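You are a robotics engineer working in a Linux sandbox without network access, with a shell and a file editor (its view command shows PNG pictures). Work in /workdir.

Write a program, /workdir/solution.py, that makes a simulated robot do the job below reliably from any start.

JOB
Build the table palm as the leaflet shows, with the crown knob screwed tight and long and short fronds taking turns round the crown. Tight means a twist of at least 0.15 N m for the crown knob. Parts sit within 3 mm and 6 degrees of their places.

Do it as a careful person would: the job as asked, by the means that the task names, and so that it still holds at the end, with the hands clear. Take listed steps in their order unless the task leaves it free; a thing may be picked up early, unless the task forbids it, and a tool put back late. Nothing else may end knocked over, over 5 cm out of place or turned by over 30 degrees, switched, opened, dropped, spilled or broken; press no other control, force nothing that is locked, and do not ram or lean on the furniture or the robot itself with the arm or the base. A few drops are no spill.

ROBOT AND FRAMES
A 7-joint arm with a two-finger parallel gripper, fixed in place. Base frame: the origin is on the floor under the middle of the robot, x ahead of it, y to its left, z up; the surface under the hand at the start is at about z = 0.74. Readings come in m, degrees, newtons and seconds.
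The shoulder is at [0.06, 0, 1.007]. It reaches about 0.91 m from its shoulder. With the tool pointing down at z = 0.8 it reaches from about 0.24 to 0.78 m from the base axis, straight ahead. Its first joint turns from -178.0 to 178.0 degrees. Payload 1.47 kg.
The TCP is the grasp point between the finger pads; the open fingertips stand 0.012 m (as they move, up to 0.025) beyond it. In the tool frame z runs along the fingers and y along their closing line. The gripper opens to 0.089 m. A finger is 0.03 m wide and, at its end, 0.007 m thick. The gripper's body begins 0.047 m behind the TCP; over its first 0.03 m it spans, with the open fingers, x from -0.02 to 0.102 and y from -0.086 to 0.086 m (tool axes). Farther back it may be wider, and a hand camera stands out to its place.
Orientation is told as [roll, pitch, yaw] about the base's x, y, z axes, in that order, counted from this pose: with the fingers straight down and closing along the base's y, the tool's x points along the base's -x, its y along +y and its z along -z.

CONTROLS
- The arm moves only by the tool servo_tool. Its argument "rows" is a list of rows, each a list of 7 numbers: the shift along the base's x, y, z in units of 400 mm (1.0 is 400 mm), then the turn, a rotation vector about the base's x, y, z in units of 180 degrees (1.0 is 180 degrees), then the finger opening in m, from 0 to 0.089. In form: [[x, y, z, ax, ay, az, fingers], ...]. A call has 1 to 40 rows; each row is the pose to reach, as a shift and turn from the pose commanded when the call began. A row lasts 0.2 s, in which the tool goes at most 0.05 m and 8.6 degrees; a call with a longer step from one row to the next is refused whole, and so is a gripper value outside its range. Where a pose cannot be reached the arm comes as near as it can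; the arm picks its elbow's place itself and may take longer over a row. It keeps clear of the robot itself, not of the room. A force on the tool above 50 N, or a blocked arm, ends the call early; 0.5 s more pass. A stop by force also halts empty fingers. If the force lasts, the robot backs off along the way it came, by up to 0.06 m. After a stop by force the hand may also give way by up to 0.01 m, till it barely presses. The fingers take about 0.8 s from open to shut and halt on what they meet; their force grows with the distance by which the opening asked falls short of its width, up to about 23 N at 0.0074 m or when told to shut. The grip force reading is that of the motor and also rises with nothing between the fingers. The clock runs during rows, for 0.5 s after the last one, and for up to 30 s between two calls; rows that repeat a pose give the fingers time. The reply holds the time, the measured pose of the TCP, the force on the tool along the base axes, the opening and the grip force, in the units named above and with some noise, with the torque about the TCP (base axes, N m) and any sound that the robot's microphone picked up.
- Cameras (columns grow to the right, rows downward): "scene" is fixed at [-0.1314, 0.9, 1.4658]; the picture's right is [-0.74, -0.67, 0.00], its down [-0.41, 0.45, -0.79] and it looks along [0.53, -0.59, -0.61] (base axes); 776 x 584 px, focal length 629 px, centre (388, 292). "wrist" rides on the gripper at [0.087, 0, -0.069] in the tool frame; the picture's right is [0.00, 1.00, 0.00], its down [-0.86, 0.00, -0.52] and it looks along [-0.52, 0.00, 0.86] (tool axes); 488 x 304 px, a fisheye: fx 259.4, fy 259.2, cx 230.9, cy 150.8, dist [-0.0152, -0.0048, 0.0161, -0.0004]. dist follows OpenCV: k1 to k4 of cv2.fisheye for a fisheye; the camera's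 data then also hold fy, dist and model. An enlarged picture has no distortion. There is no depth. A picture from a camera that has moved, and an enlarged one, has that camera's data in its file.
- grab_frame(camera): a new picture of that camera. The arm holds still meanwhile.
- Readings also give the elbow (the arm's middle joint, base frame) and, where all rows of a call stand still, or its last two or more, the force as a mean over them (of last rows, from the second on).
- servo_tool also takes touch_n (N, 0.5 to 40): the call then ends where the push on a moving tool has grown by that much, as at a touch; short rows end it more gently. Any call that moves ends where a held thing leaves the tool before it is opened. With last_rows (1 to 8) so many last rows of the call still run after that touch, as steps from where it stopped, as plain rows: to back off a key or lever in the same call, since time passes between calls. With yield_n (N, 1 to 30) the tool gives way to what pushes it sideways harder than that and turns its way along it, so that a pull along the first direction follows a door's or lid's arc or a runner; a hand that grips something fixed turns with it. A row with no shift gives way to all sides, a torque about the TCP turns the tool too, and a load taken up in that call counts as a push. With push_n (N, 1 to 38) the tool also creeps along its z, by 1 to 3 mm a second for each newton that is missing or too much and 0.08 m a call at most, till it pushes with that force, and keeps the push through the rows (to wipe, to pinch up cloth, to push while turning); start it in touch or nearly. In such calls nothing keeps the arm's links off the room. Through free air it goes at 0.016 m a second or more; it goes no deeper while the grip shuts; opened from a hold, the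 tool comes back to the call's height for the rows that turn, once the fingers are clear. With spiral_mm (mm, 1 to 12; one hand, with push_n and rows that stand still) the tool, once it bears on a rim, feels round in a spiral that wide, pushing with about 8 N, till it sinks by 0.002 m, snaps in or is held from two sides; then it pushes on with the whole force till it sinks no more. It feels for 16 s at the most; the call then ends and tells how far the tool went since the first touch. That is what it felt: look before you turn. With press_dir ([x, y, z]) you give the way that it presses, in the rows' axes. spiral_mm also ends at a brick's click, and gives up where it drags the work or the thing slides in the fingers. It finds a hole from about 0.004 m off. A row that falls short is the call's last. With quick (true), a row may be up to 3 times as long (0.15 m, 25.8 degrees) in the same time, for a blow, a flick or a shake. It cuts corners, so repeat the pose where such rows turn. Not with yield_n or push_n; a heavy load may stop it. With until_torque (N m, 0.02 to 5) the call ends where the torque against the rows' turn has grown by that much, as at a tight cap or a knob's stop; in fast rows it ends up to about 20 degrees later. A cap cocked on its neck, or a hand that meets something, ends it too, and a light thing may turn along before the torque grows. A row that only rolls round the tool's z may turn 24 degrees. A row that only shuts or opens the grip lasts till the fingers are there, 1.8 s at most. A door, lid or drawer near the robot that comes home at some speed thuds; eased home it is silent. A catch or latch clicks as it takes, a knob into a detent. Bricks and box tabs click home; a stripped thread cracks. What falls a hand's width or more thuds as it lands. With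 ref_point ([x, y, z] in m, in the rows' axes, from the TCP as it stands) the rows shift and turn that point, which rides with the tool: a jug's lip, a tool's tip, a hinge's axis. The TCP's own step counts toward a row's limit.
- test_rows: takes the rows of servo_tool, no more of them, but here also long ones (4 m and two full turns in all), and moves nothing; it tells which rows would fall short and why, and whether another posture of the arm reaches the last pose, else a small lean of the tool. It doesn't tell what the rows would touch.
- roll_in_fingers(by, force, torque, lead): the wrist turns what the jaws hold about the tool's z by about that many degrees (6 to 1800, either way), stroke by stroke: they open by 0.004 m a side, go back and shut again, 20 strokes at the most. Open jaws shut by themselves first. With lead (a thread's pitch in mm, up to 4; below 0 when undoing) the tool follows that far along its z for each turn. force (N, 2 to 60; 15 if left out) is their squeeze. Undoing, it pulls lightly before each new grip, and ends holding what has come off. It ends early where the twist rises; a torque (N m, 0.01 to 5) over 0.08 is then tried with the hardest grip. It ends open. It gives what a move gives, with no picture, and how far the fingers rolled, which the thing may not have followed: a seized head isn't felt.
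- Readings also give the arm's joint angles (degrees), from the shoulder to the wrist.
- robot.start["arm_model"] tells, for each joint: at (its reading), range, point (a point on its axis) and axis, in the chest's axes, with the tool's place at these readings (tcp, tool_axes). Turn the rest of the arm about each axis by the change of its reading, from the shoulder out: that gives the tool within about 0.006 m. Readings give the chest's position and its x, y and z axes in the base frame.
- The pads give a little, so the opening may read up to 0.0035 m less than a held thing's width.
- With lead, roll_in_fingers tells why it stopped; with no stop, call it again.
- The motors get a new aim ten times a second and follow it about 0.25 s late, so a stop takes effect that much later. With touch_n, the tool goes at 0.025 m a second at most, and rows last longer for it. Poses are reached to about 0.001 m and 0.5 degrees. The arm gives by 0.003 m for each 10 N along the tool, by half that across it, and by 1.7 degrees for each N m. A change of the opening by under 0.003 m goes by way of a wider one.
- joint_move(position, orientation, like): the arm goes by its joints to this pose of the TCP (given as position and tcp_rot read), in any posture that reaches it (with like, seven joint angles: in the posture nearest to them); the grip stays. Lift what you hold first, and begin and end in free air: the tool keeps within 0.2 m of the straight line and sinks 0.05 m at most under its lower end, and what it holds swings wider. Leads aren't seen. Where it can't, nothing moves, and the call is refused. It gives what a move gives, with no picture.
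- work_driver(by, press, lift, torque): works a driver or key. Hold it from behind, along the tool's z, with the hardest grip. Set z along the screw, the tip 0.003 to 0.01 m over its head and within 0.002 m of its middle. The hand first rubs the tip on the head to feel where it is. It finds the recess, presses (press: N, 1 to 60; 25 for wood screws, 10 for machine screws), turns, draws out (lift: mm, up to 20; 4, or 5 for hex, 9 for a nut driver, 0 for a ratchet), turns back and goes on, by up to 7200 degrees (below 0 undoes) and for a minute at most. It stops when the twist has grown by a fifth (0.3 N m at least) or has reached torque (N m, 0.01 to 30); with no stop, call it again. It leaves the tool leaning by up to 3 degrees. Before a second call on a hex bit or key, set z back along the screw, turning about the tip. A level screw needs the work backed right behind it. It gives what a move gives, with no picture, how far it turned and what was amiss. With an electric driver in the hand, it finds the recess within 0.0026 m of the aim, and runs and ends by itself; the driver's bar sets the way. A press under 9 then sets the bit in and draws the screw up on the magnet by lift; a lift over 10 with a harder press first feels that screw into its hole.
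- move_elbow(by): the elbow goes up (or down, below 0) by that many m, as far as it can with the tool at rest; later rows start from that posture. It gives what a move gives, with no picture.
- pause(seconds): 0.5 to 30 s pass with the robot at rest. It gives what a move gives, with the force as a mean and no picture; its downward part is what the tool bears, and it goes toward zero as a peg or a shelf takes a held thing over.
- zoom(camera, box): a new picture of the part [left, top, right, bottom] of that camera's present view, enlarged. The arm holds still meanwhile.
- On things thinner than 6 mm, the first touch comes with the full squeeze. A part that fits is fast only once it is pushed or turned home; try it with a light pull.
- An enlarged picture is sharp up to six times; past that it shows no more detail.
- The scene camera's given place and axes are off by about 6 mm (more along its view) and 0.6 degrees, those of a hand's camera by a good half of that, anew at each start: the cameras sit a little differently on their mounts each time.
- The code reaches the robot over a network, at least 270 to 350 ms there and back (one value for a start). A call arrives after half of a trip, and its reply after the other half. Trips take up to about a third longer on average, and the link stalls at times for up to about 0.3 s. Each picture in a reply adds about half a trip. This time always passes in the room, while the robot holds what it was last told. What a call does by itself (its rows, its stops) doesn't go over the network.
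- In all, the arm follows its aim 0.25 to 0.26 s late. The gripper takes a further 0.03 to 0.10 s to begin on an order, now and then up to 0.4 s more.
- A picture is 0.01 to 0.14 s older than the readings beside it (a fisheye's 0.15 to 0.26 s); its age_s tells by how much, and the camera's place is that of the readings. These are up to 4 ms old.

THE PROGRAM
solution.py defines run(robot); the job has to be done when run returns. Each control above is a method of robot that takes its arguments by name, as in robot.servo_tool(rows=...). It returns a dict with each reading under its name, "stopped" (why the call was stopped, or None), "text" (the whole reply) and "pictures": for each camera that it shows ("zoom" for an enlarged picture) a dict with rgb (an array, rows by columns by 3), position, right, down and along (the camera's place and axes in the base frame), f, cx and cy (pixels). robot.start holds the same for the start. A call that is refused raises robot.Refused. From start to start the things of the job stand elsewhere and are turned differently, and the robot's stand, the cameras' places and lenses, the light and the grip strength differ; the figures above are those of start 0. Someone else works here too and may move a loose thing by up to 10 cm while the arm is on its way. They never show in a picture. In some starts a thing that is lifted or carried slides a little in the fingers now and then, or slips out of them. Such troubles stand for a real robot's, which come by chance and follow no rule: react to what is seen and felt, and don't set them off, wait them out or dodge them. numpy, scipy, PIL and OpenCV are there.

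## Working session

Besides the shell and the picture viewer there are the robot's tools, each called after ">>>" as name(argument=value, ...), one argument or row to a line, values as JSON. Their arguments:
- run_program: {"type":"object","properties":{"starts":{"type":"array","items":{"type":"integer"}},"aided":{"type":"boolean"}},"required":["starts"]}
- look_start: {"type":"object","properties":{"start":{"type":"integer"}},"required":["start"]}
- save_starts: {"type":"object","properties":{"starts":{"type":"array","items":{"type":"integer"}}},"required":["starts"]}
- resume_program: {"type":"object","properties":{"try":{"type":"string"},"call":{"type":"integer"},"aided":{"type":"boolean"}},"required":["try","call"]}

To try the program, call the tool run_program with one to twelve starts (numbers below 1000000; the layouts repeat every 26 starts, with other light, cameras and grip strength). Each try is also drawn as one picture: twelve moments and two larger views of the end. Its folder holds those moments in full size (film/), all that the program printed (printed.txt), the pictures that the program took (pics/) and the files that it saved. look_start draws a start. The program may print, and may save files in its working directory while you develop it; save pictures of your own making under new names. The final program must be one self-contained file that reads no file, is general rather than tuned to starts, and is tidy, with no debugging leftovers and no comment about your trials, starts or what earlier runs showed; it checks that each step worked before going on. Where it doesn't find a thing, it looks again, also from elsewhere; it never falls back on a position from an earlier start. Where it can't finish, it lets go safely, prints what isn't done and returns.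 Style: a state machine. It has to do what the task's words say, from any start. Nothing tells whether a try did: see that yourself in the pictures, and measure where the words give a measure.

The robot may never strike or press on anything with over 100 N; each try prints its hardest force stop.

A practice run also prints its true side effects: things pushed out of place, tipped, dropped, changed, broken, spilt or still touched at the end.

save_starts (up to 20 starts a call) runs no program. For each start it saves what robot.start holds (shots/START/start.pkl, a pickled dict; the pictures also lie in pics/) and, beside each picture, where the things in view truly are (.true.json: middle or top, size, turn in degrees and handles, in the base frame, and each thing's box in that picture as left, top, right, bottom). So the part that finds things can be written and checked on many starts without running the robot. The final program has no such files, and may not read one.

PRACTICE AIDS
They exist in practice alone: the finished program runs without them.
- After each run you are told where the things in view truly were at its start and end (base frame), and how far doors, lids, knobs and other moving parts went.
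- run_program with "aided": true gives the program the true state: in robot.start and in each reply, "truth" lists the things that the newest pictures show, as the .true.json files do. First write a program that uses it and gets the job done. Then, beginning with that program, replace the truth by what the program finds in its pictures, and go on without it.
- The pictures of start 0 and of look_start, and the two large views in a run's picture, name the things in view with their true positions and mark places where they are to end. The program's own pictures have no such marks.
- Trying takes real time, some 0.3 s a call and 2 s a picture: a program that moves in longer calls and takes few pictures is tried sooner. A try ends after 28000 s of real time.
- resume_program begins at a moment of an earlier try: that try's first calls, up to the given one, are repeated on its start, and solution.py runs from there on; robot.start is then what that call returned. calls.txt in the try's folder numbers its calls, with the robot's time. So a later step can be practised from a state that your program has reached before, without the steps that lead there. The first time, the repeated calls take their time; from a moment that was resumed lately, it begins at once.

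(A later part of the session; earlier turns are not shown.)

```bash
cd /workdir; cat src/g_plan.py src/h_arm.py
```

```text
# ---------------------------------------------------------------- choosing how to hold a part and where to put it

RELEASE = 0.008


class Hold:
    """A way to hold a part: the tool's pose in the part's frame, and the part's width between the fingers."""

    def __init__(self, rotation, contact, aside, depth, width, cost):
        """The contact lies aside of the pads' middle line and by depth within the fingertips."""
        self.grasp = pose(rotation, contact + rotation @ [-aside, 0, depth - finger_tip(width)])
        self.width, self.cost = width, cost


@functools.lru_cache(None)
def upright_holds(kind):
    """Across a round part that stands on the table, from above or leaning."""
    holds = []
    for azimuth, tilt in itertools.product(range(0, 360, 15), (0, 10, 20, 30, 40, -10, -20)):
        aside = -np.clip(0.0004 * tilt, -0.008, 0.008)
        _, cosine, sine = heading(90, abs(tilt))
        depth = (kind.grip_height - kind.tip_height - (0.015 - abs(aside)) * sine) / cosine
        holds.append(Hold(frame(heading(azimuth, tilt - 90), heading(azimuth, tilt)), kind.grip_height * Z,
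                          aside, depth, kind.width, abs(tilt) / 8))
    return holds


def spares_blade(kind, hold):
    blade = Obstacles([(kind.blade_cloud, 0.0)], lambda points: -1.0, None)
    return all(blade.hand(hold.grasp, hold.width + spare, Planner.APPROACH) > 0.003 for spare in (0, 0.016))


@functools.lru_cache(None)
def flank_holds(kind):
    """On the two flanks of a frond's stalk, from any side."""
    holds, stalk = [], np.linspace(kind.heel, kind.neck, 24)
    for lean, share, aside, depth in itertools.product(range(-180, 180, 10), (0.3, 0.45, 0.6), (-0.005, 0, 0.005),
                                                       (0.006, 0.011, 0.016)):
        for camera in (1, -1):
            hold = Hold(frame(heading(0, lean - 90), camera * heading(0, lean)), kind.heel + share * (kind.neck - kind.heel),
                        aside, depth, Frond.THICKNESS, 0.0)
            on_pad = apply(inverse(hold.grasp), stalk)
            covered = ((np.abs(on_pad[:, 0]) < 0.013) & (on_pad[:, 2] < finger_tip(hold.width) - 0.001)).mean()
            hold.cost = 600 * max(0.022 - covered * np.linalg.norm(kind.neck - kind.heel), 0) + 4 * share
            if spares_blade(kind, hold):
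                holds.append(hold)
    return holds


@functools.lru_cache(None)
def edge_holds(kind):
    """On the back and the belly of a frond's stalk, for a frond that lies on its side."""
    holds, along = [], unit(kind.neck - kind.heel)
    for side, camera, lean, share, aside, depth in itertools.product(
            (1, -1), (1, -1), range(0, 61, 10), (0.5, 0.65), (-0.008, -0.004, 0, 0.004, 0.008), (0.002, 0.005, 0.008)):
        _, cosine, sine = heading(90, lean)
        rotation = frame(-cosine * side * Y - sine * along, camera * (cosine * along - sine * side * Y))
        hold = Hold(rotation, kind.heel + share * (kind.neck - kind.heel), aside, depth, Frond.BREADTH,
                    8 + 500 * (0.008 - depth) + 200 * abs(aside))
        if spares_blade(kind, hold):
            holds.append(hold)
    return holds


def on_tip(kind, place, yaw, pitch):
    """A frond with the tip of its blade on this place."""
    turn = spin(yaw * Z) @ spin(pitch * Y)
    return pose(turn, place - (turn @ kind.tip) * [1, 1, 0] - (kind.blade_cloud @ turn[2]).min() * Z)


def backed(tool, distance):
    return shifted(tool, -distance * tool[:3, 2])


def tightness(room):
    """The cost of having only so much room."""
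    return np.inf if room < 0 else 12 * max(1 - room / 0.008, 0) ** 2 + 2 * max(1 - room / 0.025, 0)


class Plan:
    """How to pick a part up, and the pose to bring it to."""

    def __init__(self, hold, opening, goal, cost):
        self.hold, self.opening, self.goal, self.cost = hold, opening, goal, cost


class Planner:
    """Finds the holds that leave the hand most room, both where a part lies and where it is to go."""
    APPROACH = 0.055

    def __init__(self, arm, site, part, failed):
        self.arm, self.site, self.part = arm, site, part
        self.failed = [tool for tool in failed if gap(tool, part.pose)[0] < 0.1]
        self.obstacles = site.obstacles(without=part)

    def effort(self, *tools):
        """The cost of the arm's postures for these tool poses."""
        model, cost = self.arm.joints_model, 0.0
        for tool in tools:
            joints = model.posture(tool)
            if joints is None or self.obstacles.cloud(model.links(joints), Obstacles.LINK_RADIUS) < 0.01:
                return np.inf
            cost = max(cost, 12 * model.strain(joints) ** 2 + abs(joints[6]) / 120 + abs(joints[2]) / 15)
        return cost

    def picks(self, holds):
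        """The holds that the hand has room for where the part lies, with cost and opening, the cheapest first."""
        around, picks = self.obstacles.within(self.part.middle, 0.3), []
        for hold in holds:
            tool = self.part.pose @ hold.grasp
            if tool[2, 2] > -0.4:
                continue
            cost = hold.cost + 10 * sum(gap(tool, other)[0] < 0.015 and gap(tool, other)[1] < 25 for other in self.failed)
            wide = tightness(around.hand(tool, hold.width + 0.016, self.APPROACH))
            narrow = np.inf if wide < 3 else 3 + tightness(around.hand(tool, hold.width + 0.009, self.APPROACH))
            if min(wide, narrow) < np.inf:
                picks.append((cost + min(wide, narrow), hold.width + (0.016 if wide <= narrow else 0.009), hold))
        return sorted(picks, key=lambda pick: pick[0])

    def best(self, holds, goals, limit=np.inf):
        """The cheapest plan that brings the part to one of the goals, or None."""
        surroundings = [self.obstacles.within(goal[:3, 3], 0.28) for goal in goals]
        best, tried = None, 0
        for cost, opening, hold in self.picks(holds):
            if cost >= limit or tried > 40:
                break
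            ends = [(tightness(around.hand(goal @ hold.grasp, hold.width + RELEASE, self.APPROACH)), goal)
                    for goal, around in zip(goals, surroundings) if (goal @ hold.grasp)[2, 2] < -0.3]
            ends = sorted((end for end in ends if cost + end[0] < limit), key=lambda end: end[0])
            if not ends:
                continue
            tool = self.part.pose @ hold.grasp
            cost += self.effort(tool, backed(tool, self.APPROACH))
            tried += 0.1
            for extra, goal in ends:
                if cost + extra < limit - 1:
                    end = goal @ hold.grasp
                    total = cost + extra + self.effort(end, shifted(end, 0.06 * Z))
                    tried += 0.1
                    if total < limit:
                        best, limit = Plan(hold, opening, goal, total), total
        return best

    def holds(self):
        kind = self.part.kind
        if isinstance(kind, Frond):
            return flank_holds(kind) if abs(self.part.pose[2, 1]) < 0.7 else edge_holds(kind)
        return upright_holds(kind)

    def on_rod(self, height):
        return [pose(spin(yaw * Z), [*self.site.pot[:2, 3], height]) for yaw in range(0, 360, 30)]

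    def to_thread(self):
        return self.best(self.holds(), self.on_rod(self.site.pot[2, 3] + Site.ROD_LENGTH))

    def to_screw(self):
        straight = [hold for hold in self.holds() if hold.grasp[2, 2] < -0.999]
        return self.best(straight, self.on_rod(self.site.pot[2, 3] + Site.ROD_LENGTH))

    def to_plant(self):
        return self.best(self.holds(), self.site.free_slots(self.part.kind), limit=45)

    def to_park(self):
        """Into an empty holder, from where the frond can be taken in another hold."""
        taken = [self.site.holder_of(part) for part in self.site.loose]
        goals = [holder @ pose(spin(yaw * Z), (Frond.TAB - HOLDER_HEIGHT) * Z) for holder in self.site.holders() for yaw in (0, 180)
                 if not any(other is not None and gap(other, holder)[0] < 0.01 for other in taken)]
        blade = self.part.kind.blade_cloud
        return self.best(self.holds(), [goal for goal in goals if self.obstacles.cloud(apply(goal, blade)) > 0.006])

    def free_places(self, radius, count):
        """The places on the open table, in easy reach, that have most room round them."""
        shoulder = self.site.shoulder * [1, 1, 0] + self.site.table * Z
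        places = np.array([shoulder + r * heading(azimuth) for r in np.arange(0.3, 0.61, 0.03) for azimuth in range(-45, 61, 3)])
        places = places[places[:, 0] > TABLE_EDGE + radius + 0.03]
        places[:, 2] = self.site.floor(places)
        level = np.array([np.ptp(self.site.floor(place + circle(radius, count=16))) == 0 for place in places])
        standing = self.obstacles.points[self.obstacles.points[:, 2] > self.site.table + BOARD_HEIGHT + 0.002]
        room = cKDTree(standing[:, :2]).query(places[:, :2])[0]
        score = np.minimum(room, radius + 0.07) - 0.06 * ~level - 0.03 * np.linalg.norm(places - self.part.middle, axis=1)
        chosen = []
        for place in places[np.argsort(-score)]:
            if len(chosen) < count and all(np.linalg.norm(place - other) > 0.08 for other in chosen):
                chosen.append(place)
        return chosen

    def to_turn_over(self):
        """Onto the tip of its blade at a free place, from where it can be laid down on its belly."""
        kind, goals = self.part.kind, []
        for place, yaw in itertools.product(self.free_places(0.08, 2), range(0, 360, 30)):
            goals.append(on_tip(kind, place + 0.04 * heading(yaw), yaw, kind.belly_pitch + 64))
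        return self.best(self.holds(), goals)

    def to_move(self):
        """To a free place, lying as it does, and a frond with its tab towards the robot."""
        part, goals = self.part, []
        for place in self.free_places(np.ptp(part.kind.points, axis=0).max() / 2, 2):
            outward = azimuth_of(place - self.site.shoulder)
            for turn in (0, 30, -30) if isinstance(part.kind, Frond) else range(0, 360, 45):
                goal = pose(spin((outward + turn - azimuth_of(part.pose[:3, 0])) * Z) @ part.pose[:3, :3])
                goals.append(shifted(goal, place - apply(goal, part.kind.middle) * [1, 1, 0]
                                     - apply(goal, part.kind.points)[:, 2].min() * Z))
        return self.best(self.holds(), goals)


# ---------------------------------------------------------------- moving and looking

class Arm:
    """Moves the robot, keeps track of its commanded pose and takes its pictures."""
    ROW_SHIFT, ROW_TURN = 0.045, 8.2

    def __init__(self, robot):
        self.robot = robot
        self.joints_model = Kinematics(robot.start)
        self.lens = robot.start["pictures"]["wrist"]
        self.camera = CameraSetup()
        self.read(robot.start)
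        self.aim = self.tool.copy()
        self.opening = WIDE_OPEN
        self.load = None

    def read(self, reply):
        self.reply = reply
        self.tool = pose(Rotation.from_euler("xyz", reply["tcp_rot"], degrees=True).as_matrix() @ TOOL_DOWN,
                         reply["position"])
        self.joints = np.array(reply["joint angles"], float)
        self.width = reply["opening"]
        self.force = np.array(reply.get("mean force", reply["wrist_force"]), float)
        return reply

    def command(self, name, **arguments):
        """Calls a control that moves the tool in its own way."""
        try:
            self.read(getattr(self.robot, name)(**arguments))
        except self.robot.Refused as refusal:
            raise Trouble(f"{name} was refused: {refusal}")
        self.aim = self.tool.copy()
        if self.load is not None and (self.width < 0.003 or "held thing left" in (self.reply["stopped"] or "")):
            self.load = None
            raise Lost("the part has slipped out of the fingers")
        return self.reply

    def follow(self, poses, opening=None, **options):
        """Runs the tool through the poses, a row each. Returns why it stopped early, or None."""
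        if opening is not None:
            self.opening = float(np.clip(opening, 0, WIDE_OPEN))
        for first in range(0, len(poses), 40):
            part = poses[first:first + 40]
            rows = [[*((T[:3, 3] - self.aim[:3, 3]) / 0.4), *(rotvec_of(T[:3, :3] @ self.aim[:3, :3].T) / 180),
                     self.opening] for T in part]
            stopped = self.command("servo_tool", rows=np.round(rows, 6).tolist(), **options)["stopped"]
            if stopped:
                return stopped
            distance, angle = gap(self.tool, part[-1])
            if "push_n" in options or "yield_n" in options or distance > 0.008 or angle > 4:
                continue
            if np.linalg.norm(self.force) > 2.5:
                self.aim = part[-1].copy()
            elif distance < 0.0016 and angle < 0.8:
                self.aim = blend(part[-1], self.tool, 0.3)
        return None

    def line(self, goal, step=ROW_SHIFT, rest=0, **options):
        """A straight move. Returns why it stopped early, or None."""
        distance, angle = gap(self.aim, goal)
        count = int(max(distance / step, angle / self.ROW_TURN)) + 1
        return self.follow([blend(self.aim, goal, (i + 1) / count) for i in range(count)] + [goal] * rest, **options)

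    def settle(self, goal):
        for _ in range(2):
            distance, angle = gap(self.tool, goal)
            if distance < 0.0006 and angle < 0.35:
                break
            self.line(goal, rest=1)

    def grip(self, opening):
        self.follow([self.aim] * 2, opening)

    def outline(self):
        """Points of the hand and its load, in the tool frame."""
        corners = hand_corners(self.width).reshape(-1, 3)
        return corners if self.load is None else np.vstack([corners, self.load])

    def clearance(self, obstacles, tool, joints=None):
        """The least distance of the hand, its load and the arm from the obstacles."""
        clear = obstacles.hand(tool, self.width)
        if self.load is not None:
            clear = min(clear, obstacles.cloud(apply(tool, self.load)))
        if joints is not None:
            clear = min(clear, obstacles.cloud(self.joints_model.links(joints), obstacles.LINK_RADIUS))
        return clear

    def raised(self, tool, joints, height):
        """Joints that lift the tool to this height, drawing it in where the reach ends."""
        if tool[2, 3] >= height:
            return joints
        inward = unit((self.joints_model.shoulder - tool[:3, 3]) * [1, 1, 0])
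        for draw in (0, 0.04, 0.09, 0.15):
            found = self.joints_model.solve(shifted(tool, Z * (height - tool[2, 3]) + inward * draw), joints)
            if found is not None:
                return found
        return None

    def rows_along(self, corners):
        """Joints and poses along straight lines in joint space, as far apart as rows may be."""
        path, last = [], self.aim
        for a, b in zip(corners, corners[1:]):
            done = 0.0
            while done < 1 and np.abs(b - a).max() > 1e-6:
                share = min(1 - done, 14 / np.abs(b - a).max())
                while True:
                    joints = a + (done + share) * (b - a)
                    tool = self.joints_model.forward(joints)[0]
                    distance, angle = gap(last, tool)
                    excess = max(distance / self.ROW_SHIFT, angle / self.ROW_TURN)
                    if excess <= 1:
                        break
                    share *= 0.97 / excess
                path.append((joints, tool))
                done, last = done + share + 1e-9, tool
        return path

    def route(self, goal, posture, obstacles):
        """The lowest way to the goal that keeps clear of the obstacles, or None."""
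        now = self.joints_model.solve(self.aim, self.joints)
        if now is None:
            now = self.joints
        ends = [(T, self.clearance(obstacles, T)) for T in (self.aim, goal)]

        def is_clear(joints, tool):
            need = min([0.025] + [clear - 0.002 + 0.15 * gap(T, tool)[0] for T, clear in ends])
            return self.clearance(obstacles, tool, joints) >= need

        def is_high(tool):
            points = apply(tool, self.outline())
            return (points[:, 2] > obstacles.canopy(points)).all()

        short = gap(self.aim, goal)[0] < 0.05
        for wary, height in itertools.product((not short, False), (0, 0.89, 0.94, 1.0, 1.04, 1.08, 1.13, 1.2)):
            corners = [now, self.raised(self.aim, now, height), self.raised(goal, posture, height), posture]
            if any(corner is None for corner in corners):
                continue
            if wary and not all(is_high(self.joints_model.forward(joints)[0]) for joints in np.linspace(*corners[1:3], 9)):
                continue
            path = self.rows_along(corners)
            halves = [((a[0] + b[0]) / 2, blend(a[1], b[1], 0.5)) for a, b in zip(path, path[1:])]
            if all(is_clear(*point) for point in path + halves):
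                return [tool for _, tool in path] + [goal]
        return None

    def travel(self, goal, obstacles):
        """Goes to the goal round the obstacles. Returns False where it finds no way."""
        posture = self.joints_model.posture(goal)
        if posture is None:
            return False
        for attempt in range(3):
            path = self.route(goal, posture, obstacles)
            if path is None:
                return False
            stopped = self.follow(path)
            if not stopped and 0.003 < gap(self.tool, goal)[0] < 0.015:
                self.follow([self.aim])
                self.line(goal, rest=1)
            distance, angle = gap(self.tool, goal)
            if distance < 0.004 and angle < 2:
                return True
            if stopped and np.linalg.norm(self.force) > 8:
                self.line(shifted(self.aim, 0.03 * unit(self.force)))
                raise Trouble("the hand met something on its way")
            if attempt < 2:
                self.change_posture(attempt)
        return False

    def change_posture(self, thoroughly):
        """Frees an arm that has run into the end of a joint."""
        posture = self.joints_model.posture(self.tool)
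        if thoroughly and posture is not None and self.tool[2, 3] > 1.1:
            angles = Rotation.from_matrix(self.tool[:3, :3] @ TOOL_DOWN).as_euler("xyz", degrees=True)
            self.command("joint_move", position=self.tool[:3, 3].tolist(), orientation=angles.tolist(),
                         like=posture.tolist())
        else:
            self.command("move_elbow", by=0.15)

    def pixel(self, tool, target):
        """Where the target lies in the fisheye picture, and how far away."""
        ray = apply(inverse(tool @ CAMERA), target)
        off_axis = np.arctan2(np.hypot(*ray[:2]), ray[2])
        return self.lens["f"] * off_axis * unit(ray[:2]) + [self.lens["cx"], self.lens["cy"]], np.linalg.norm(ray)

    def shoot(self, target, radius):
        """An enlarged wrist picture of a ball round the target."""
        self.follow([self.aim])
        centre, distance = self.pixel(self.tool, target)
        size = np.array(self.lens["rgb"].shape[1::-1])
        half = max(self.lens["f"] * np.arctan2(radius, distance), 30)
        centre = np.clip(centre, [half, 12], size - [half, 12])
        reach = np.minimum(half, np.minimum(centre, size - centre))
        try:
            reply = self.robot.zoom(camera="wrist", box=np.r_[centre - reach, centre + reach].round().astype(int).tolist())
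        except self.robot.Refused as refusal:
            raise Trouble(f"zoom was refused: {refusal}")
        return View(reply["pictures"]["zoom"], self.camera, self.tool, self.width)

    def eye_pose(self, target, eye, side, bearing=17.0):
        """The tool pose with the camera at the eye, on this side of the hand, and the target clear of the fingers."""
        out, ray = heading(side), target - eye
        pitch = np.degrees(np.arctan2(ray @ out, -ray[2])) + bearing
        rotation = frame(heading(side, pitch - 90), out)
        return pose(rotation, eye - rotation @ CAMERA[:3, 3])

    def look(self, target, radius, obstacles, distance=0.28, slant=20, apart=()):
        """Goes to the nearest pose with a free view of the target and takes a picture.

        The line of sight leans by about the slant and differs from those of the views in apart.
        """
        own = hand_corners(self.width)[:12].reshape(-1, 3)
        own = unit((own if self.load is None else np.vstack([own, self.load])) - CAMERA[:3, 3])
        size = np.array(self.lens["rgb"].shape[1::-1])
        outward = azimuth_of(target - self.joints_model.shoulder)
        sides = [azimuth_of(self.aim[:3, 0])] + [outward + turn for turn in range(-135, 136, 45)]
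        options = []
        for around, (further, lean) in itertools.product(range(0, 360, 30), ((0, 1), (0.1, 1), (0.04, 1.6), (0.06, 0.5))):
            direction = heading(outward + around, 90 - slant * lean)
            spread = min([angle_between(direction, view.eye - target) for view in apart] + [90])
            eye = target + (distance + further) * direction
            cost = 60 * obstacles.hides(eye, target, radius / 2) + 30 * further + 5 * abs(lean - 1) + max(1.6 * slant - spread, 0)
            for side, bearing in itertools.product(sides, (17, 28)):
                tool = self.eye_pose(target, eye, side, bearing)
                spot, _ = self.pixel(tool, target)
                ray = unit(apply(inverse(tool), target) - CAMERA[:3, 3])
                free = np.arccos((own @ ray).max()) * (distance + further) / radius
                if (spot > 25).all() and (spot < size - 25).all():
                    shift, turn = gap(self.aim, tool)
                    options.append((cost + max(shift / 0.06, turn / 11) + abs(wrap(side - outward)) / 40
                                    + 60 * max(0.8 - free, 0), tool))
        tools = (tool for _, tool in sorted(options, key=lambda option: option[0])
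                 if self.clearance(obstacles, tool) > 0.025 and self.joints_model.is_easy(tool))
        for tool in itertools.islice(tools, 8):
            if self.travel(tool, obstacles):
                return self.shoot(target, radius)
        raise Trouble("no place to look from")
```

```bash
cd /workdir; cat src/i_job.py
```

```text
# ---------------------------------------------------------------- the job

class Job:
    """The state machine. Each state is a method that returns the next one, or None at the end."""
    STEPS = TRUNK + [KNOB] + [LONG] * 4 + [SHORT] * 4
    TIGHT = 0.25
    PATIENCE = 12

    def __init__(self, robot):
        self.arm = Arm(robot)
        self.site = Site(TABLE_HEIGHT, self.arm.joints_model.shoulder)
        self.calibrated, self.must_look = False, True
        self.views, self.failed_holds, self.passed_over = [], [], []
        self.part = self.plan = self.deliver = self.in_hand = self.doubted = None
        self.surveys = self.setbacks = 0

    def run(self):
        state = self.survey
        while state is not None:
            try:
                state = state()
            except Trouble as trouble:
                print(f"{state.__name__}: {trouble}")
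                self.setbacks += 1
                self.must_look |= isinstance(trouble, Lost)
                if state in (self.give_up, self.finish):
                    return
                state = self.give_up if self.setbacks > self.PATIENCE else self.recover

    # ---- getting to know the table

    def survey(self):
        """Takes pictures of the whole table, from other places each time."""
        arm, site = self.arm, self.site
        base, offset = site.shoulder * [1, 1, 0] + site.table * Z, (0, 9, -9)[self.surveys % 3]
        stops = [(azimuth, 0.36, 0.42) for azimuth in (75, 44, 11, -22, -55)]
        stops += [(azimuth, 0.66, 0.58) for azimuth in (-45, -23, -1, 21, 43, 65)]
        if arm.tool[1, 3] < 0:
            stops = stops[4::-1] + stops[:4:-1]
        self.surveys += 1
        self.views, obstacles = [], site.obstacles()
        arm.grip(WIDE_OPEN)
        for azimuth, seen, eye in stops:
            out = heading(azimuth + offset)
            tool = arm.eye_pose(base + seen * out, base + (eye + 0.004 * offset) * out + 0.47 * Z, azimuth + offset, 24)
            if arm.travel(tool, obstacles):
                self.views.append(arm.shoot(base + seen * out, 0.27))
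        self.update_views()
        pot = find_pot(self.views, site.table + POT_HEIGHT)
        if pot is None:
            raise Lost("the pot is not in sight")
        if not self.calibrated:
            site.pot = pot
            return self.calibrate
        site.move_pot(pot)
        pot = fit_pot(self.views, pot, 0.002, site.covers()[1:])
        if pot is not None:
            site.move_pot(pot)
        return self.map_table

    def update_views(self):
        for view in self.views:
            view.update()

    def calibrate(self):
        """Looks at the gravel from all round, to learn how the camera sits and how high the table is."""
        arm, site = self.arm, self.site
        centre = site.pot[:3, 3]
        balance(arm.camera, self.views, centre)
        self.update_views()
        site.leaflet = find_leaflet(self.views, site.table)
        outward, obstacles, views = azimuth_of(centre - site.shoulder), site.obstacles(), []
        for side, around, slant, distance, bearing in (
                (0, 0, 14, 0.34, 17), (0, 80, 35, 0.34, 17), (90, 90, 28, 0.34, 28), (90, 180, 25, 0.5, 17),
                (0, 180, 18, 0.42, 22), (-90, 180, 25, 0.5, 17), (-90, -90, 28, 0.34, 28), (0, -80, 35, 0.34, 17)):
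            tool = arm.eye_pose(centre, centre + distance * heading(outward + around, 90 - slant), outward + side, bearing)
            if arm.clearance(obstacles, tool) > 0.01 and arm.travel(tool, obstacles):
                views.append(arm.shoot(centre, 0.085))
        for view in views:
            view.update()
        gravel = calibrate(arm.camera, views, centre)
        if gravel is None:
            raise Lost("the pictures of the gravel do not agree")
        site.pot[2, 3], site.table = gravel, gravel - POT_HEIGHT
        balance(arm.camera, views, centre)
        for view in views:
            view.update()
        pot = fit_pot(views, site.pot)
        if pot is None:
            raise Lost("the pot's rim is not in sight")
        site.pot, self.calibrated = pot, True
        self.update_views()
        return self.map_table

    def map_table(self):
        """Finds the boards and the loose parts in the survey's pictures."""
        site, views = self.site, self.views
        site.loose = []
        leaflet, rack = find_leaflet(views, site.table), find_board(views, site.table, RACK_BOARD, HOLDERS)
        site.leaflet = site.leaflet if leaflet is None else leaflet
        site.rack = site.rack if rack is None else rack
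        boards = [(site.rack, RACK_BOARD), (find_board(views, site.table, PARTS_BOARD), PARTS_BOARD)]
        site.boards = [(T, size) for T, size in boards if T is not None]
        site.loose = find_rings(views, site, Field(*WORK_AREA, 0.0015))
        covers = site.covers()
        site.loose += find_knobs(views, site, Field(*WORK_AREA, 0.002), covers)
        site.loose += find_fronds(views, site, Field(*WORK_AREA, 0.004), covers)
        if self.doubted is not None:
            kind = self.doubted.kind
            if sum(part.kind is kind for part in site.loose + site.built) > self.STEPS.count(kind):
                site.built.remove(self.doubted)
        self.passed_over, self.must_look, self.doubted = [], False, None
        return self.measure_crown if any(part.kind is KNOB for part in site.built) else self.choose

    def measure_crown(self):
        """Finds how the crown stands and is turned, once the knob holds it."""
        arm, site = self.arm, self.site
        crown, obstacles, views = site.crown(), site.obstacles(), []
        for _ in range(3):
            views.append(arm.look(apply(crown.pose, CROWN.height * Z), 0.05, obstacles, 0.24, 14, views))
        site.move_crown(guess_crown(views, site))
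        T = fit_crown(views, site)
        if T is None:
            raise Lost("the crown's slots are not in sight")
        site.move_crown(T)
        return self.choose

    # ---- picking a part up

    def choose(self):
        """Takes the next step of the leaflet and a part for it, the handiest first."""
        site = self.site
        if len(site.built) == len(self.STEPS):
            return self.finish
        kind = self.STEPS[len(site.built)]
        parts = [part for part in site.loose if part.kind is kind and part not in self.passed_over]
        if not parts:
            raise Lost(f"no {kind.name} is in sight and in reach")
        self.part = min(parts, key=lambda part: np.linalg.norm(part.middle - self.arm.tool[:3, 3]) - 3 * part.pose[2, 2]
                        - (site.holder_of(part) is not None))
        return self.inspect

    def inspect(self):
        """Looks closely at the part and plans what to do with it."""
        arm, site, part = self.arm, self.site, self.part
        obstacles, self.views = site.obstacles(), []
        for _ in range(2):
            self.views.append(arm.look(part.middle, self.span(part), obstacles, 0.28, 25, self.views))
        self.refine(self.views)
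        planner = Planner(arm, site, part, self.failed_holds)
        for plan, self.deliver in self.ways(planner):
            self.plan = plan()
            if self.plan is not None:
                return self.pick
        self.passed_over.append(part)
        return self.choose

    def ways(self, planner):
        """What can be done with the part, the most direct first: how to plan it and the state that does it."""
        part = self.part
        if part.kind is KNOB:
            ways = [(planner.to_screw, self.screw)]
        elif not isinstance(part.kind, Frond):
            ways = [(planner.to_thread, self.thread)]
        elif part.pose[2, 2] < -0.3:
            ways = [(planner.to_turn_over, self.turn_over)]
        elif abs(part.pose[2, 1]) > 0.7:
            ways = [(planner.to_park, self.park)]
        else:
            ways = [(planner.to_plant, self.plant), (planner.to_park, self.park)]
        return ways + [(planner.to_move, self.set_down)]

    @staticmethod
    def span(part):
        return np.linalg.norm(np.ptp(part.kind.points, axis=0)) / 2 + 0.012

    def refine(self, views):
        found = refit(views, self.part, self.site)
        if found is None:
            raise Lost(f"the {self.part.kind.name} is not where it was")
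        self.part.pose = found.pose

    def pick(self):
        """Checks once more that the part is still there, grips it and lifts it."""
        arm, site, part, hold = self.arm, self.site, self.part, self.plan.hold
        self.failed_holds.append(part.pose @ hold.grasp)
        arm.opening = self.plan.opening
        if not arm.travel(backed(part.pose @ hold.grasp, Planner.APPROACH), site.obstacles()):
            raise Trouble(f"there is no way to the {part.kind.name}")
        view = arm.shoot(part.middle, self.span(part))
        if not still_there(view, part, site):
            raise Lost(f"the {part.kind.name} has been moved")
        self.refine(self.views + [view])
        tool = part.pose @ hold.grasp
        arm.line(backed(tool, 0.04))
        if arm.line(tool, step=0.005, touch_n=4) and gap(arm.tool, tool)[0] > 0.002:
            arm.line(backed(tool, Planner.APPROACH))
            raise Trouble(f"the fingers met something before the {part.kind.name}")
        arm.settle(tool)
        self.in_hand = inverse(arm.tool) @ part.pose
        self.in_hand[1, 3] = inverse(hold.grasp)[1, 3]
        arm.grip(0.0)
        if not -0.004 < arm.width - hold.width < 0.006 or arm.width < 0.004:
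            arm.grip(self.plan.opening)
            arm.line(backed(tool, Planner.APPROACH))
            raise Trouble(f"the fingers have no proper hold of the {part.kind.name}")
        site.loose.remove(part)
        arm.load = apply(self.in_hand, part.kind.cloud)
        arm.line(shifted(arm.aim, 0.024 * Z), step=0.008)
        arm.line(shifted(arm.aim, 0.025 * Z))
        return self.deliver

    # ---- carrying and letting go

    def tool_for(self, goal):
        return goal @ inverse(self.in_hand)

    def carry(self, goal, above):
        if not self.arm.travel(shifted(self.tool_for(goal), above * Z), self.site.obstacles()):
            raise Trouble(f"there is no way to where the {self.part.kind.name} is to go")

    def load_bodies(self):
        return self.part.kind.bodies(self.arm.tool @ self.in_hand)

    def check_load(self):
        """Looks how the part really sits in the fingers."""
        arm = self.arm
        held = Part(self.part.kind, arm.tool @ self.in_hand)
        view = arm.shoot(held.middle, self.span(held))
        self.in_hand = inverse(arm.tool) @ fit_in_hand(view, held, self.site)
        arm.load = apply(self.in_hand, held.kind.cloud)

    def check_pot(self):
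        """Makes sure that the pot still stands where it did, and takes its place afresh."""
        arm, site = self.arm, self.site
        view = arm.shoot(site.pot[:3, 3], 0.09)
        pot = fit_pot([view], site.pot, covers=self.load_bodies() + site.covers()[1:])
        if pot is None:
            raise Lost("the pot is not where it was")
        site.move_pot(pot)

    def press_down(self, tool, touch):
        """Lowers the load towards this pose of the tool. True if it comes to bear on something."""
        arm = self.arm
        for _ in range(6):
            height = arm.tool[2, 3]
            if not arm.line(tool, step=0.004, touch_n=touch):
                return False
            if height - arm.tool[2, 3] < 0.001:
                break
        return True

    def lower_onto(self, goal, depth, entered, touch):
        """Lowers the load from the goal by the depth, trying all round till it has entered by so much."""
        arm = self.arm
        for offset in np.vstack([np.zeros(3), circle(0.002, count=6), circle(0.004, count=8)]):
            tool = shifted(self.tool_for(goal), offset)
            arm.line(shifted(tool, 0.004 * Z))
            arm.settle(shifted(tool, 0.004 * Z))
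            if not self.press_down(shifted(tool, -depth * Z), touch):
                return False
            if tool[2, 3] - arm.tool[2, 3] > entered:
                return True
            arm.line(shifted(arm.aim, (tool[2, 3] + 0.004 - arm.aim[2, 3]) * Z))
        arm.line(shifted(arm.aim, 0.03 * Z))
        raise Lost(f"the {self.part.kind.name} does not go in")

    def let_go(self, spare, away):
        """Opens the fingers and draws the hand away. The part keeps the pose in which it was held."""
        arm = self.arm
        self.part.pose, arm.load = arm.tool @ self.in_hand, None
        arm.grip(arm.width + spare)
        arm.line(shifted(arm.aim, 0.02 * unit(away)), step=0.01)
        arm.line(shifted(arm.aim, away - 0.02 * unit(away)))

    def build_in(self, T):
        """Counts the part as built in. Till it is seen there, it counts only if it is not found on the table."""
        self.part.pose, self.doubted = T, self.part
        self.site.built.append(self.part)

    def confirm(self, seen):
        if not seen:
            raise Lost(f"the {self.part.kind.name} is not seen in its place")
        self.failed_holds, self.passed_over, self.setbacks, self.doubted = [], [], 0, None

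    # ---- the steps of the leaflet

    def hold_over_rod(self):
        """Brings the part over the rod and returns the pose in which it stands upright on the rod's tip."""
        self.carry(self.plan.goal, 0.025)
        self.check_pot()
        self.check_load()
        return upright(self.arm.tool @ self.in_hand, self.site.pot[:3, 3] + Site.ROD_LENGTH * Z)

    def thread(self):
        """Leads a part of the trunk down the rod, as far as the hand has room."""
        arm, site = self.arm, self.site
        goal, obstacles = self.hold_over_rod(), site.obstacles()
        depth = next((depth for depth in np.arange(goal[2, 3] - site.seat(), 0, -0.002)
                      if obstacles.hand(shifted(self.tool_for(goal), -depth * Z), arm.width) > 0.005), 0.03)
        self.lower_onto(goal, depth, Site.STUD_LENGTH + 0.006, touch=6)
        self.let_go(0.014, (depth + 0.045) * Z)
        self.build_in(upright(self.part.pose, [*site.pot[:2, 3], site.seat()]))
        return self.check_trunk

    def check_trunk(self):
        """Sees that the part has come to rest on the one before."""
        arm, site, part = self.arm, self.site, self.part
        views, seen = [], False
        while not seen and len(views) < 3:
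            views.append(arm.look(part.middle, 0.11, site.obstacles(), 0.28, 16, views))
            pot = fit_pot(views[-1:], site.pot, covers=site.covers()[1:])
            if pot is not None:
                site.move_pot(pot)
                seen = on_trunk(views[-1], part)
        self.confirm(seen)
        return self.choose

    def screw(self):
        """Sets the knob on the stud."""
        self.lower_onto(self.hold_over_rod(), 0.010, 0.003, touch=3)
        self.part.pose, self.arm.load = self.arm.tool @ self.in_hand, None
        return self.tighten

    def tighten(self):
        arm, site = self.arm, self.site
        for _ in range(6):
            if "twist" in (arm.command("roll_in_fingers", by=900, force=20, torque=self.TIGHT, lead=1)["stopped"] or ""):
                break
        else:
            raise Trouble("the knob does not come tight")
        arm.opening = arm.width
        arm.grip(KNOB.width + 0.02)
        arm.line(shifted(arm.aim, 0.07 * Z))
        self.build_in(pose(None, [*site.pot[:2, 3], site.seat()]))
        return self.check_knob

    def check_knob(self):
        """Sees that the knob has gone down onto the crown."""
        arm, site, knob = self.arm, self.site, self.part
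        views = [arm.look(knob.middle, 0.04, site.obstacles(), 0.24, 50)]
        T, overlap, _ = fit_outline(views, KNOB, knob.pose, SHIFT, (0.002, 0.001, 0.0005), brassiness, (), np.array([3, 3, 0.02]))
        self.confirm(overlap > 0.7 and abs(T[2, 3] - knob.pose[2, 3]) < 0.0025)
        return self.measure_crown

    def push_home(self, goal, force):
        """Sets the tab of the frond in the hand into a slot."""
        arm = self.arm
        if not self.lower_onto(shifted(goal, Frond.TAB * Z), Frond.TAB + 0.006, 0.005, touch=3):
            arm.line(shifted(arm.aim, 0.04 * Z))
            raise Lost("the tab has met no slot")
        self.press_down(shifted(arm.aim, (self.tool_for(goal)[2, 3] - arm.aim[2, 3] - 0.006) * Z), force)
        self.let_go(RELEASE, -Planner.APPROACH * arm.aim[:3, 2])

    def plant(self):
        """Pushes a frond into its slot in the crown, after a look from beside it that the palm is still there."""
        arm, site, goal = self.arm, self.site, self.plan.goal
        points = apply(self.tool_for(goal), arm.outline())
        above = (site.canopy(points) - points[:, 2]).max() + 0.005
        aside = goal[:3, 1] * np.sign(goal[:3, 1] @ (site.shoulder - goal[:3, 3]))
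        self.carry(shifted(goal, 0.08 * aside), above)
        if not palm_still_there(arm.shoot(site.crown().middle, 0.09), site, self.load_bodies()):
            raise Lost("the palm is not where it was")
        self.carry(goal, above)
        self.check_load()
        self.push_home(goal, 10)
        self.build_in(goal)
        return self.check_frond

    def check_frond(self):
        """Sees that the frond stands home in its slot, and takes it again if it stands there otherwise."""
        arm, site, frond = self.arm, self.site, self.part
        obstacles, views = site.obstacles(), []
        for _ in range(2):
            views.append(arm.look(apply(frond.pose, 0.03 * X), 0.1, obstacles, 0.26, 25, views))
        T = fit_crown(views, site)
        if T is not None:
            site.move_crown(T)
        found = fit_frond(views, frond, site, site.covers(frond), (0.003, 0.0015, 0.0007))
        distance, angle = gap(found.pose, frond.pose)
        if found.quality > 0.6 and (distance > 0.003 or angle > 6):
            site.built.remove(frond)
            site.loose.append(found)
            self.doubted = None
            raise Trouble(f"the {frond.kind.name} is not home in its slot")
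        self.confirm(found.quality > 0.6)
        return self.choose

    # ---- bringing a part to where it can be used

    def park(self):
        """Stands a frond in an empty holder."""
        arm, site = self.arm, self.site
        self.carry(self.plan.goal, 0.05)
        self.check_load()
        self.push_home(self.plan.goal, 5)
        self.part.pose = self.plan.goal
        site.loose.append(self.part)
        return self.inspect

    def set_down(self):
        arm = self.arm
        self.carry(self.plan.goal, 0.04)
        arm.line(shifted(self.tool_for(self.plan.goal), 0.012 * Z))
        arm.line(shifted(arm.aim, -0.018 * Z), step=0.004, touch_n=2)
        self.let_go(0.012, -Planner.APPROACH * arm.aim[:3, 2])
        self.site.loose.append(self.part)
        return self.inspect

    def turn_over(self):
        """Stands a frond on the tip of its blade and lets it swing in a light grip till it lies on its belly."""
        arm, kind, goal = self.arm, self.part.kind, self.plan.goal
        self.carry(goal, 0.03)
        arm.line(shifted(self.tool_for(goal), -0.008 * Z), step=0.004, touch_n=1.2)
        arm.grip(arm.width - 0.002)
        start, yaw = arm.aim.copy(), azimuth_of(goal[:3, 1]) - 90
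        tip = apply(start @ self.in_hand, kind.tip) * [1, 1, 0] + apply(goal, kind.blade_cloud)[:, 2].min() * Z
        pivot = (kind.heel + kind.neck) / 2
        on_pads = apply(self.in_hand, pivot)
        lean = rotvec_of(frame(-Z, start[:3, 1]) @ frame(start[:3, 2], start[:3, 1]).T)
        path = []
        for share in np.linspace(0, 1, 21)[1:]:
            frond = on_tip(kind, tip - 0.02 * share * heading(yaw), yaw, kind.belly_pitch + 64 - 56 * share)
            turn = spin(0.7 * share * lean) @ start[:3, :3]
            path.append(pose(turn, apply(frond, pivot) - turn @ on_pads))
        arm.follow(path)
        self.let_go(0.012, Planner.APPROACH * Z)
        self.part.pose = on_tip(kind, tip - 0.02 * heading(yaw), yaw, kind.belly_pitch)
        self.site.loose.append(self.part)
        return self.inspect

    # ---- when something has gone wrong, and the end

    def recover(self):
        """Puts back what the hand holds, then goes on from the survey or from the choice of a part."""
        arm, site = self.arm, self.site
        if arm.load is not None:
            self.plan.goal = self.part.pose
            holder = site.holder_of(self.part)
            if holder is not None:
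                self.plan.goal = upright(self.part.pose, holder[:3, 3] + (Frond.TAB - HOLDER_HEIGHT) * Z)
            (self.set_down if holder is None else self.park)()
        return self.survey if self.must_look or self.doubted else self.choose

    def finish(self):
        """Takes the hand well clear of the palm."""
        arm, site = self.arm, self.site
        side = azimuth_of(site.pot[:3, 3] - site.shoulder)
        side -= 45 * np.sign(side)
        arm.travel(pose(frame(-Z, heading(side)), site.shoulder * [1, 1, 0] + 0.38 * heading(side) + (site.table + 0.38) * Z),
                   site.obstacles())
        return None

    def give_up(self):
        left = self.STEPS[len(self.site.built):]
        print("Not done:", ", ".join(kind.name for kind in left))
        if self.arm.load is not None:
            self.arm.line(shifted(self.arm.aim, -0.4 * Z), step=0.005, touch_n=2)
            self.let_go(0.012, 0.06 * Z)
        return None if self.site.pot is None else self.finish


def run(robot):
    Job(robot).run()
```

```bash
cd /workdir; for f in dev/off.py dev/dbg.py dev/trace.py dev/t11.py dev/q5.py dev/ed.py dev/build.py; do echo "#### $f"; cat $f; done; ls runs
```

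```text
#### dev/off.py
import sys;sys.path.insert(0,'/workdir/dev')
from sol import *
import pickle,time,json,glob
from mont import mont
np.set_printoptions(precision=4,suppress=True,linewidth=200)
def old(s):
    D=pickle.load(open(f'/workdir/runs/009_start{s}/log.pkl','rb'));cam=CameraSetup();V=[]
    for e in D['log']:
        if e['cam']=='wrist':
            v=View(e['pic'],cam,pose(e['R'],e['p']),e['opening']);v.tag=e['tag'];V.append(v)
    for v in V: v.update()
    return V,D,cam
def stream(path):
    out=[]
    with open(path,'rb') as f:
        while True:
            try: out.append(pickle.load(f))
            except EOFError: return out
def load(run,calibrated=True):
    d=glob.glob(f'/workdir/runs/{run}')[0];E=stream(d+'/views.pkl');cam=CameraSetup();V=[]
    cam.offsets=[e['off'] for e in E]
    if calibrated: cam.mount=E[-1]['mount'];cam.gains=E[-1]['gains']
    for e in E:
        v=View.__new__(View);v.raw=e['raw'];v.size=v.raw.shape[1::-1];v.focal=e['f'];v.centre=e['c'];v.camera=cam;v.tool=e['tool'];v.opening=e['opening'];v.told=e['told']
        v.tag=e['tag'];v.e=e;v.index=len(V);v.update();V.append(v)
    return V,pickle.load(open(d+'/start.pkl','rb')),cam
KINDS={k.name:k for k in TRUNK+[KNOB,LONG,SHORT]}
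def states(run):
    d=glob.glob(f'/workdir/runs/{run}')[0];st=pickle.load(open(d+'/start.pkl','rb'));out=[]
    for name,call,nv,table,pot,leaflet,rack,boards,loose,built,part,inh,goal in stream(d+'/states.pkl'):
        s=Site(table,Kinematics(st).shoulder);s.pot,s.leaflet,s.rack,s.boards=pot,leaflet,rack,boards
        s.loose=[Part(KINDS[n],T) for n,T in loose];s.built=[Part(KINDS[n],T) for n,T in built]
        p=None if not part else next((q for q in s.loose if q.kind.name==part[0] and np.allclose(q.pose,part[1])),Part(KINDS[part[0]],part[1]))
        out.append(dict(name=name,call=call,view=nv,site=s,part=p,in_hand=inh,goal=goal))
    return out
def overlay(v,pts=(),size=None,colour=(255,0,0),gamma=1):
    im=(255*(v.raw/255)**gamma).astype(np.uint8).copy()
    for P in pts:
        for q in v.project(P): cv2.circle(im,tuple(int(x) for x in q.clip(-999,999).round()),1,colour,-1)
    return im
def outline(v,kind,T,im=None,colour=(255,0,0)):
    im=v.raw.copy() if im is None else im
    c,_=cv2.findContours(np.uint8(v.draw(kind.bodies(T))),cv2.RETR_LIST,cv2.CHAIN_APPROX_NONE);cv2.drawContours(im,c,-1,colour,1);return im
import re
def calls(run):
    C={}
    for l in open(glob.glob(f'/workdir/runs/{run}')[0]+'/calls.log'):
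        m=re.search(r"t ([\d.]+) (\[.*?\]) (\[.*?\]) F (\[.*?\]) M (\[.*?\]) w (\S+)",l)
        if m: C[int(l.split()[0])]=(pose(Rotation.from_euler('xyz',eval(m[3]),degrees=True).as_matrix()@TOOL_DOWN,eval(m[2])),np.array(eval(m[4])),float(m[6]),l)
    return C
class Stub:
    Refused=KeyError
    def __init__(s,st): s.start=st
def arm_at(st,v,tool=None,width=None):
    a=Arm(Stub(st));a.tool=v.tool.copy() if tool is None else tool;a.aim=a.tool.copy();a.joints=v.e['joints'].copy();a.width=v.opening if width is None else width;a.opening=a.width;return a
def state_at(S,call,name):
    return [s for s in S if s['call']<=call and s['name']==name][-1]
#### dev/dbg.py
# ---- debug layer (development only)
import pickle as _pk, time as _time
LOG = []
TAG = ['']
_shoot = Arm.shoot
def _logged_shoot(self, target, radius):
    v = _shoot(self, target, radius)
    e = dict(tag=TAG[0], raw=v.raw, f=v.focal, c=v.centre, told=v.told, tool=v.tool, opening=v.opening, off=self.camera.offsets[-1],
             target=np.array(target), time=self.reply.get('time'), truth=_TRUTH[0], n=_CALLS[0], mount=self.camera.mount.copy(), gains=self.camera.gains.copy(), joints=self.joints.copy())
    v.index = len(LOG); LOG.append(1)
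    with open('views.pkl', 'ab') as f: _pk.dump(e, f)
    return v
Arm.shoot = _logged_shoot
_TRUTH = [None]; _CALLS = [0]
def note(*a):
    with open('notes.txt', 'a') as f: print(f'[{_CALLS[0]} v{len(LOG)}]', *a, file=f)
class Spy:
    def __init__(self, robot):
        self._r = robot; self.start = robot.start; self.Refused = robot.Refused
        _TRUTH[0] = robot.start.get('truth')
        _pk.dump(dict(robot.start), open('start.pkl', 'wb'))
    def __getattr__(self, name):
        fn = getattr(self._r, name)
        def call(**k):
            _CALLS[0] += 1
            try: r = fn(**k)
            except self._r.Refused as e:
                with open('calls.log', 'a') as f: print(_CALLS[0], name, 'REFUSED', e, file=f)
                raise
            if r.get('truth') is not None and name in ('zoom', 'grab_frame'): _TRUTH[0] = r['truth']
            with open('calls.log', 'a') as f:
                print(_CALLS[0], TAG[0], name, {a: (len(b) if a == 'rows' else b) for a, b in k.items()}, 't', r.get('time'), r.get('position'), r.get('tcp_rot'), 'F', r.get('mean force', r.get('wrist_force')), 'M', r.get('moment'), 'w', r.get('opening'), r.get('grasp_force'),
                      'STOP ' + str(r['stopped']) if r.get('stopped') else '', [l for l in r.get('text', '').split('\n') if l.split(':')[0] not in _KNOWN][:6] if name != 'zoom' else '', file=f)
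            return r
        return call
_KNOWN = {'time', 'position', 'tcp_rot', 'wrist_force', 'moment', 'opening', 'grasp_force', 'joint angles', 'elbow', 'chest position', 'chest axes', 'mean force', ''}
np.set_printoptions(precision=4, suppress=True, linewidth=200)
#### dev/trace.py
# ---- tracing of the job (development only)
def _short(T):
    return f"{(T[:3,3]*1000).round(1)} yaw{azimuth_of(T[:3,0]):.0f} tilt{angle_between(T[:3,2],Z):.1f}"
def _truth_near(name, p):
    T = [t for t in (_TRUTH[0] or []) if name.split()[-1] in t['name']]
    if not T: return ''
    t = min(T, key=lambda t: np.linalg.norm(p - t['centre']))
    return f" | truth d{((p - t['centre'])*1000).round(1)} yaw{t['yaw']:.0f} tilt{t['tilt']}"
def _wrap_state(name):
    f = getattr(Job, name)
    def g(self):
        TAG[0] = name; t = _time.process_time()
        note('>>', name, self.part.kind.name if self.part else '', 't', self.arm.reply['time'])
        if name == 'pick':
            h = self.plan.hold; tool = self.part.pose @ h.grasp
            note('   plan', self.deliver.__name__, f'cost {self.plan.cost:.1f} tilt {angle_between(tool[:3,2],-Z):.0f}/{angle_between((self.plan.goal@h.grasp)[:3,2],-Z):.0f} tip', (apply(h.grasp, finger_tip(h.width)*Z)*1000).round(), 'x', h.grasp[:3,0].round(1), 'goal', _short(self.plan.goal))
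        _pk.dump((name, _CALLS[0], len(LOG), self.site.table, self.site.pot, self.site.leaflet, self.site.rack, self.site.boards, [(p.kind.name, p.pose) for p in self.site.loose], [(p.kind.name, p.pose) for p in self.site.built],
                  self.part and (self.part.kind.name, self.part.pose), self.in_hand, self.plan and self.plan.goal), open('states.pkl', 'ab'))
        try: r = f(self)
        except Trouble as e:
            note('!!', name, type(e).__name__, e); raise
        if name == 'map_table':
            note('   map', sorted((p.kind.name.split()[0][:4] + p.kind.name.split()[-1][:2], round(float(p.quality), 2)) for p in self.site.loose), 'cpu', round(_time.process_time() - t))
        if name == 'measure_crown': note('   crown', _short(self.site.crown().pose), _truth_near('slotted', self.site.crown().middle))
        if name == 'pick': note('   width', self.arm.width)
        return r
    g.__name__ = name
    setattr(Job, name, g)
for _n in [n for n, f in vars(Job).items() if callable(f) and getattr(f, '__code__', None) and f.__code__.co_argcount == 1 and n not in ('run', '__init__', 'update_views', 'load_bodies', 'check_load', 'check_pot', 'hold_over_rod')]: _wrap_state(_n)
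_refit, _inhand, _fit_pot, _fit_frond = refit, fit_in_hand, fit_pot, fit_frond
def refit(views, part, site):
    r = _refit(views, part, site)
    note('   refit', None if r is None else f'q{r.quality:.2f} moved {gap(r.pose, part.pose)[0]*1000:.1f} ' + _short(r.pose) + _truth_near(r.kind.name, r.middle)); return r
def fit_in_hand(view, part, site):
    T = _inhand(view, part, site); a = inverse(view.tool)
    note('   inhand', 'REJECTED' if T is part.pose else '', (((a @ T)[:3,3] - (a @ part.pose)[:3,3])*1000).round(1), rotvec_of((a @ T)[:3,:3] @ (a @ part.pose)[:3,:3].T).round(1), _truth_near(part.kind.name, apply(T, part.kind.middle))); return T
def fit_pot(views, T, *a, **k):
    r = _fit_pot(views, T, *a, **k)
    if TAG[0] not in ('calibrate',): note('   pot', None if r is None else ((r[:3,3] - T[:3,3])*1000).round(1))
    return r
def fit_frond(views, frond, site, covers, cells, **o):
    r = _fit_frond(views, frond, site, covers, cells, **o)
    if TAG[0] == 'check_frond':
        d = inverse(frond.pose) @ r.pose
        note('   planted', f'q{r.quality:.2f}', (d[:3,3]*1000).round(1), rotvec_of(d[:3,:3]).round(1), _truth_near(r.kind.name, apply(_JOB[0].plan.goal, r.kind.middle)))
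    return r
_fit_crown, _on_trunk, _psthere, _fit_outline = fit_crown, on_trunk, palm_still_there, fit_outline
def fit_crown(views, site, covers=()):
    r = _fit_crown(views, site, covers); c = site.crown()
    note('   crownfit', None if r is None else (((r[:3,3]-c.pose[:3,3])*1000).round(1), round(wrap(azimuth_of(r[:3,0])-azimuth_of(c.pose[:3,0])),1), _truth_near('slotted', apply(r, c.kind.middle)), 'my yaw', round(azimuth_of(r[:3,0]),1))); return r
def on_trunk(view, part):
    r = _on_trunk(view, part); note('   on_trunk', r, round(angle_between(view.eye-part.middle, Z)), _truth_near(part.kind.name, part.middle)); return r
def fit_outline(views, shape, T, *a, **k):
    r = _fit_outline(views, shape, T, *a, **k)
    if shape is KNOB and TAG[0] in ('tighten', 'plant', 'check_knob'): note('   knobfit', ((r[0][:3,3]-T[:3,3])*1000).round(1), round(r[1],2), round(r[2],2), _truth_near('knob', apply(r[0], KNOB.middle)))
    return r
_press = Job.press_down
def _logged_press(self, tool, touch):
    r = _press(self, tool, touch); T = self.arm.tool @ self.in_hand
    note('   press', touch, r, 'part at', (T[:3,3]*1000).round(1), 'off', ((self.arm.tool[:3,3]-tool[:3,3])*1000).round(1), 'F', self.arm.force); return r
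Job.press_down = _logged_press
_print = print
def print(*a, **k):
    if 'file' in k: _print(*a, **k)
    elif a[0].startswith('Not done'): note(*a)
Job.PATIENCE = 4
_JOB = [None]
def run(robot):
    _JOB[0] = Job(Spy(robot)); _JOB[0].run(); note('END', len(_JOB[0].site.built), _JOB[0].arm.reply['time'], 'cpu', round(_time.process_time()))
#### dev/t11.py
from off import *
from t9 import things,mksite
import os
class FakeArm: pass
def scene(s):
    V,st,cam=load(f'011_start{s}');vs=V[:11]
    fn=f'scene{s}.pkl'
    names={k.name:k for k in TRUNK+[KNOB,LONG,SHORT]}
    if not os.path.exists(fn):
        site=mksite(vs,st);R=find_rings(vs,site,Field(*WORK_AREA,0.0015));site.loose=R;cov=site.covers()
        site.loose=R+find_knobs(vs,site,Field(*WORK_AREA,0.002),cov)+find_fronds(vs,site,Field(*WORK_AREA,0.004),cov)
        pickle.dump((site.pot,site.leaflet,site.rack,site.boards,[(p.kind.name,p.pose) for p in site.loose]),open(fn,'wb'))
    site=Site(.74,Kinematics(st).shoulder);site.pot,site.leaflet,site.rack,site.boards,L=pickle.load(open(fn,'rb'))
    site.loose=[Part(names[n],T) for n,T in L];arm=FakeArm();arm.joints_model=Kinematics(st)
    return site,arm,V,st
def desc(pl,part,site):
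    if pl is None: return 'NONE'
    tool=part.pose@pl.hold.grasp;g=pl.hold.grasp;tip=apply(g,finger_tip(pl.hold.width)*Z)*1000
    return f'c{pl.cost:.0f} tilt{angle_between(tool[:3,2],-Z):.0f}/{angle_between((pl.goal@g)[:3,2],-Z):.0f} o{(pl.opening-pl.hold.width)*1000:.0f}'+(f' tip({tip[0]:.0f},{tip[1]:.0f},{tip[2]:.0f}) cam{"out" if g[0,0]>0 else "in"} zx{g[0,2]:.1f}' if isinstance(part.kind,Frond) else '')
if __name__=='__main__':
  for s in map(int,sys.argv[1:]):
    site,arm,V,st=scene(s);out=[];t0=time.time()
    for kind in TRUNK+[KNOB]+[LONG]*4+[SHORT]*4:
        c=[p for p in site.loose if p.kind is kind]
        if not c: out.append('missing '+kind.name);continue
        part=max(c,key=lambda p:site.holder_of(p) is None);P=Planner(arm,site,part,[])
        pl=P.to_screw() if kind is KNOB else P.to_plant() if isinstance(kind,Frond) else P.to_thread()
        r=np.linalg.norm((part.middle-site.shoulder)[:2])
        if isinstance(kind,Frond) or pl is None or pl.cost>8: out.append(f"{kind.name[:5]} r{r:.2f} {'H' if site.holder_of(part) is not None else 'up%.1f'%part.pose[2,2]} "+desc(pl,part,site)+('' if pl else ' park '+(desc(P.to_park(),part,site) if isinstance(kind,Frond) else '')+' move '+desc(P.to_move(),part,site)))
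        site.loose.remove(part)
        site.built.append(Part(kind,(pl.goal if pl else site.free_slots(kind)[0]) if isinstance(kind,Frond) else pose(None,[*site.pot[:2,3],site.seat()])))
    print(s,f'{time.time()-t0:.0f}s','\n   '.join(out),flush=True)
#### dev/q5.py
from off import *
V,st,cam=load('014_start4');S=states('014_start4')
for call in (683,705):
  s=state_at(S,call,'pick');site,part=s['site'],s['part'];arm=arm_at(st,V[s['view']-1]);P=Planner(arm,site,part,[]);kind=part.kind
  pk=P.picks(P.holds());L=lambda h:round(np.degrees(np.arctan2(h.grasp[0,2],-h.grasp[2,2])))
  print(part.pose[:3,:3].round(2),len(pk));best={}
  for c,o,h in pk: best.setdefault((L(h),int(np.sign(h.grasp[1,1]))),(round(c,1),round(angle_between((part.pose@h.grasp)[:3,2],-Z)),h))
  g=on_tip(kind,np.array([0.4,0.3,0.748]),45,kind.belly_pitch+64)
  for k in sorted(best):
    h=best[k][2];T=g@h.grasp;print(k,best[k][:2],'goal tilt',round(angle_between(T[:3,2],-Z)),round(P.obstacles.hand(T,0.016,0.055),3),P.effort(part.pose@h.grasp))
print(g[:3,3],apply(g,kind.tip))
#### dev/ed.py
def sub(path, old, new, count=1):
    path='/workdir/src/'+path if '/' not in path else path
    s=open(path).read()
    assert old in s, (path, old[:70])
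    open(path,'w').write(s.replace(old,new,count))
def between(path, first, last, new):
    path='/workdir/src/'+path if '/' not in path else path
    s=open(path).read();a=s.index(first);b=s.index(last,a)
    open(path,'w').write(s[:a]+new+s[b:])
#### dev/build.py
import sys,glob
parts=sorted(glob.glob('/workdir/src/[a-z]_*.py'))
s=''.join(open(p).read() for p in parts)
open('/workdir/dev/sol.py','w').write(s)
for extra in sys.argv[1:]: s+='\n\n'+open(extra).read()
open('/workdir/solution.py','w').write(s)
compile(s,'solution.py','exec');print(len(s.split('\n')),'lines')
002_start9
003_start0
004_start0
005_start0
006_start0
007_start1
008_start0
009_start11
009_start2
009_start4
009_start9
010_start0
010_start9
011_start0
011_start1
011_start10
011_start11
011_start12
011_start2
011_start3
011_start4
011_start5
011_start6
011_start8
011_start9
012_start0
013_start1
013_start3
013_start9
014_start1
014_start11
014_start3
014_start4
014_start8
```

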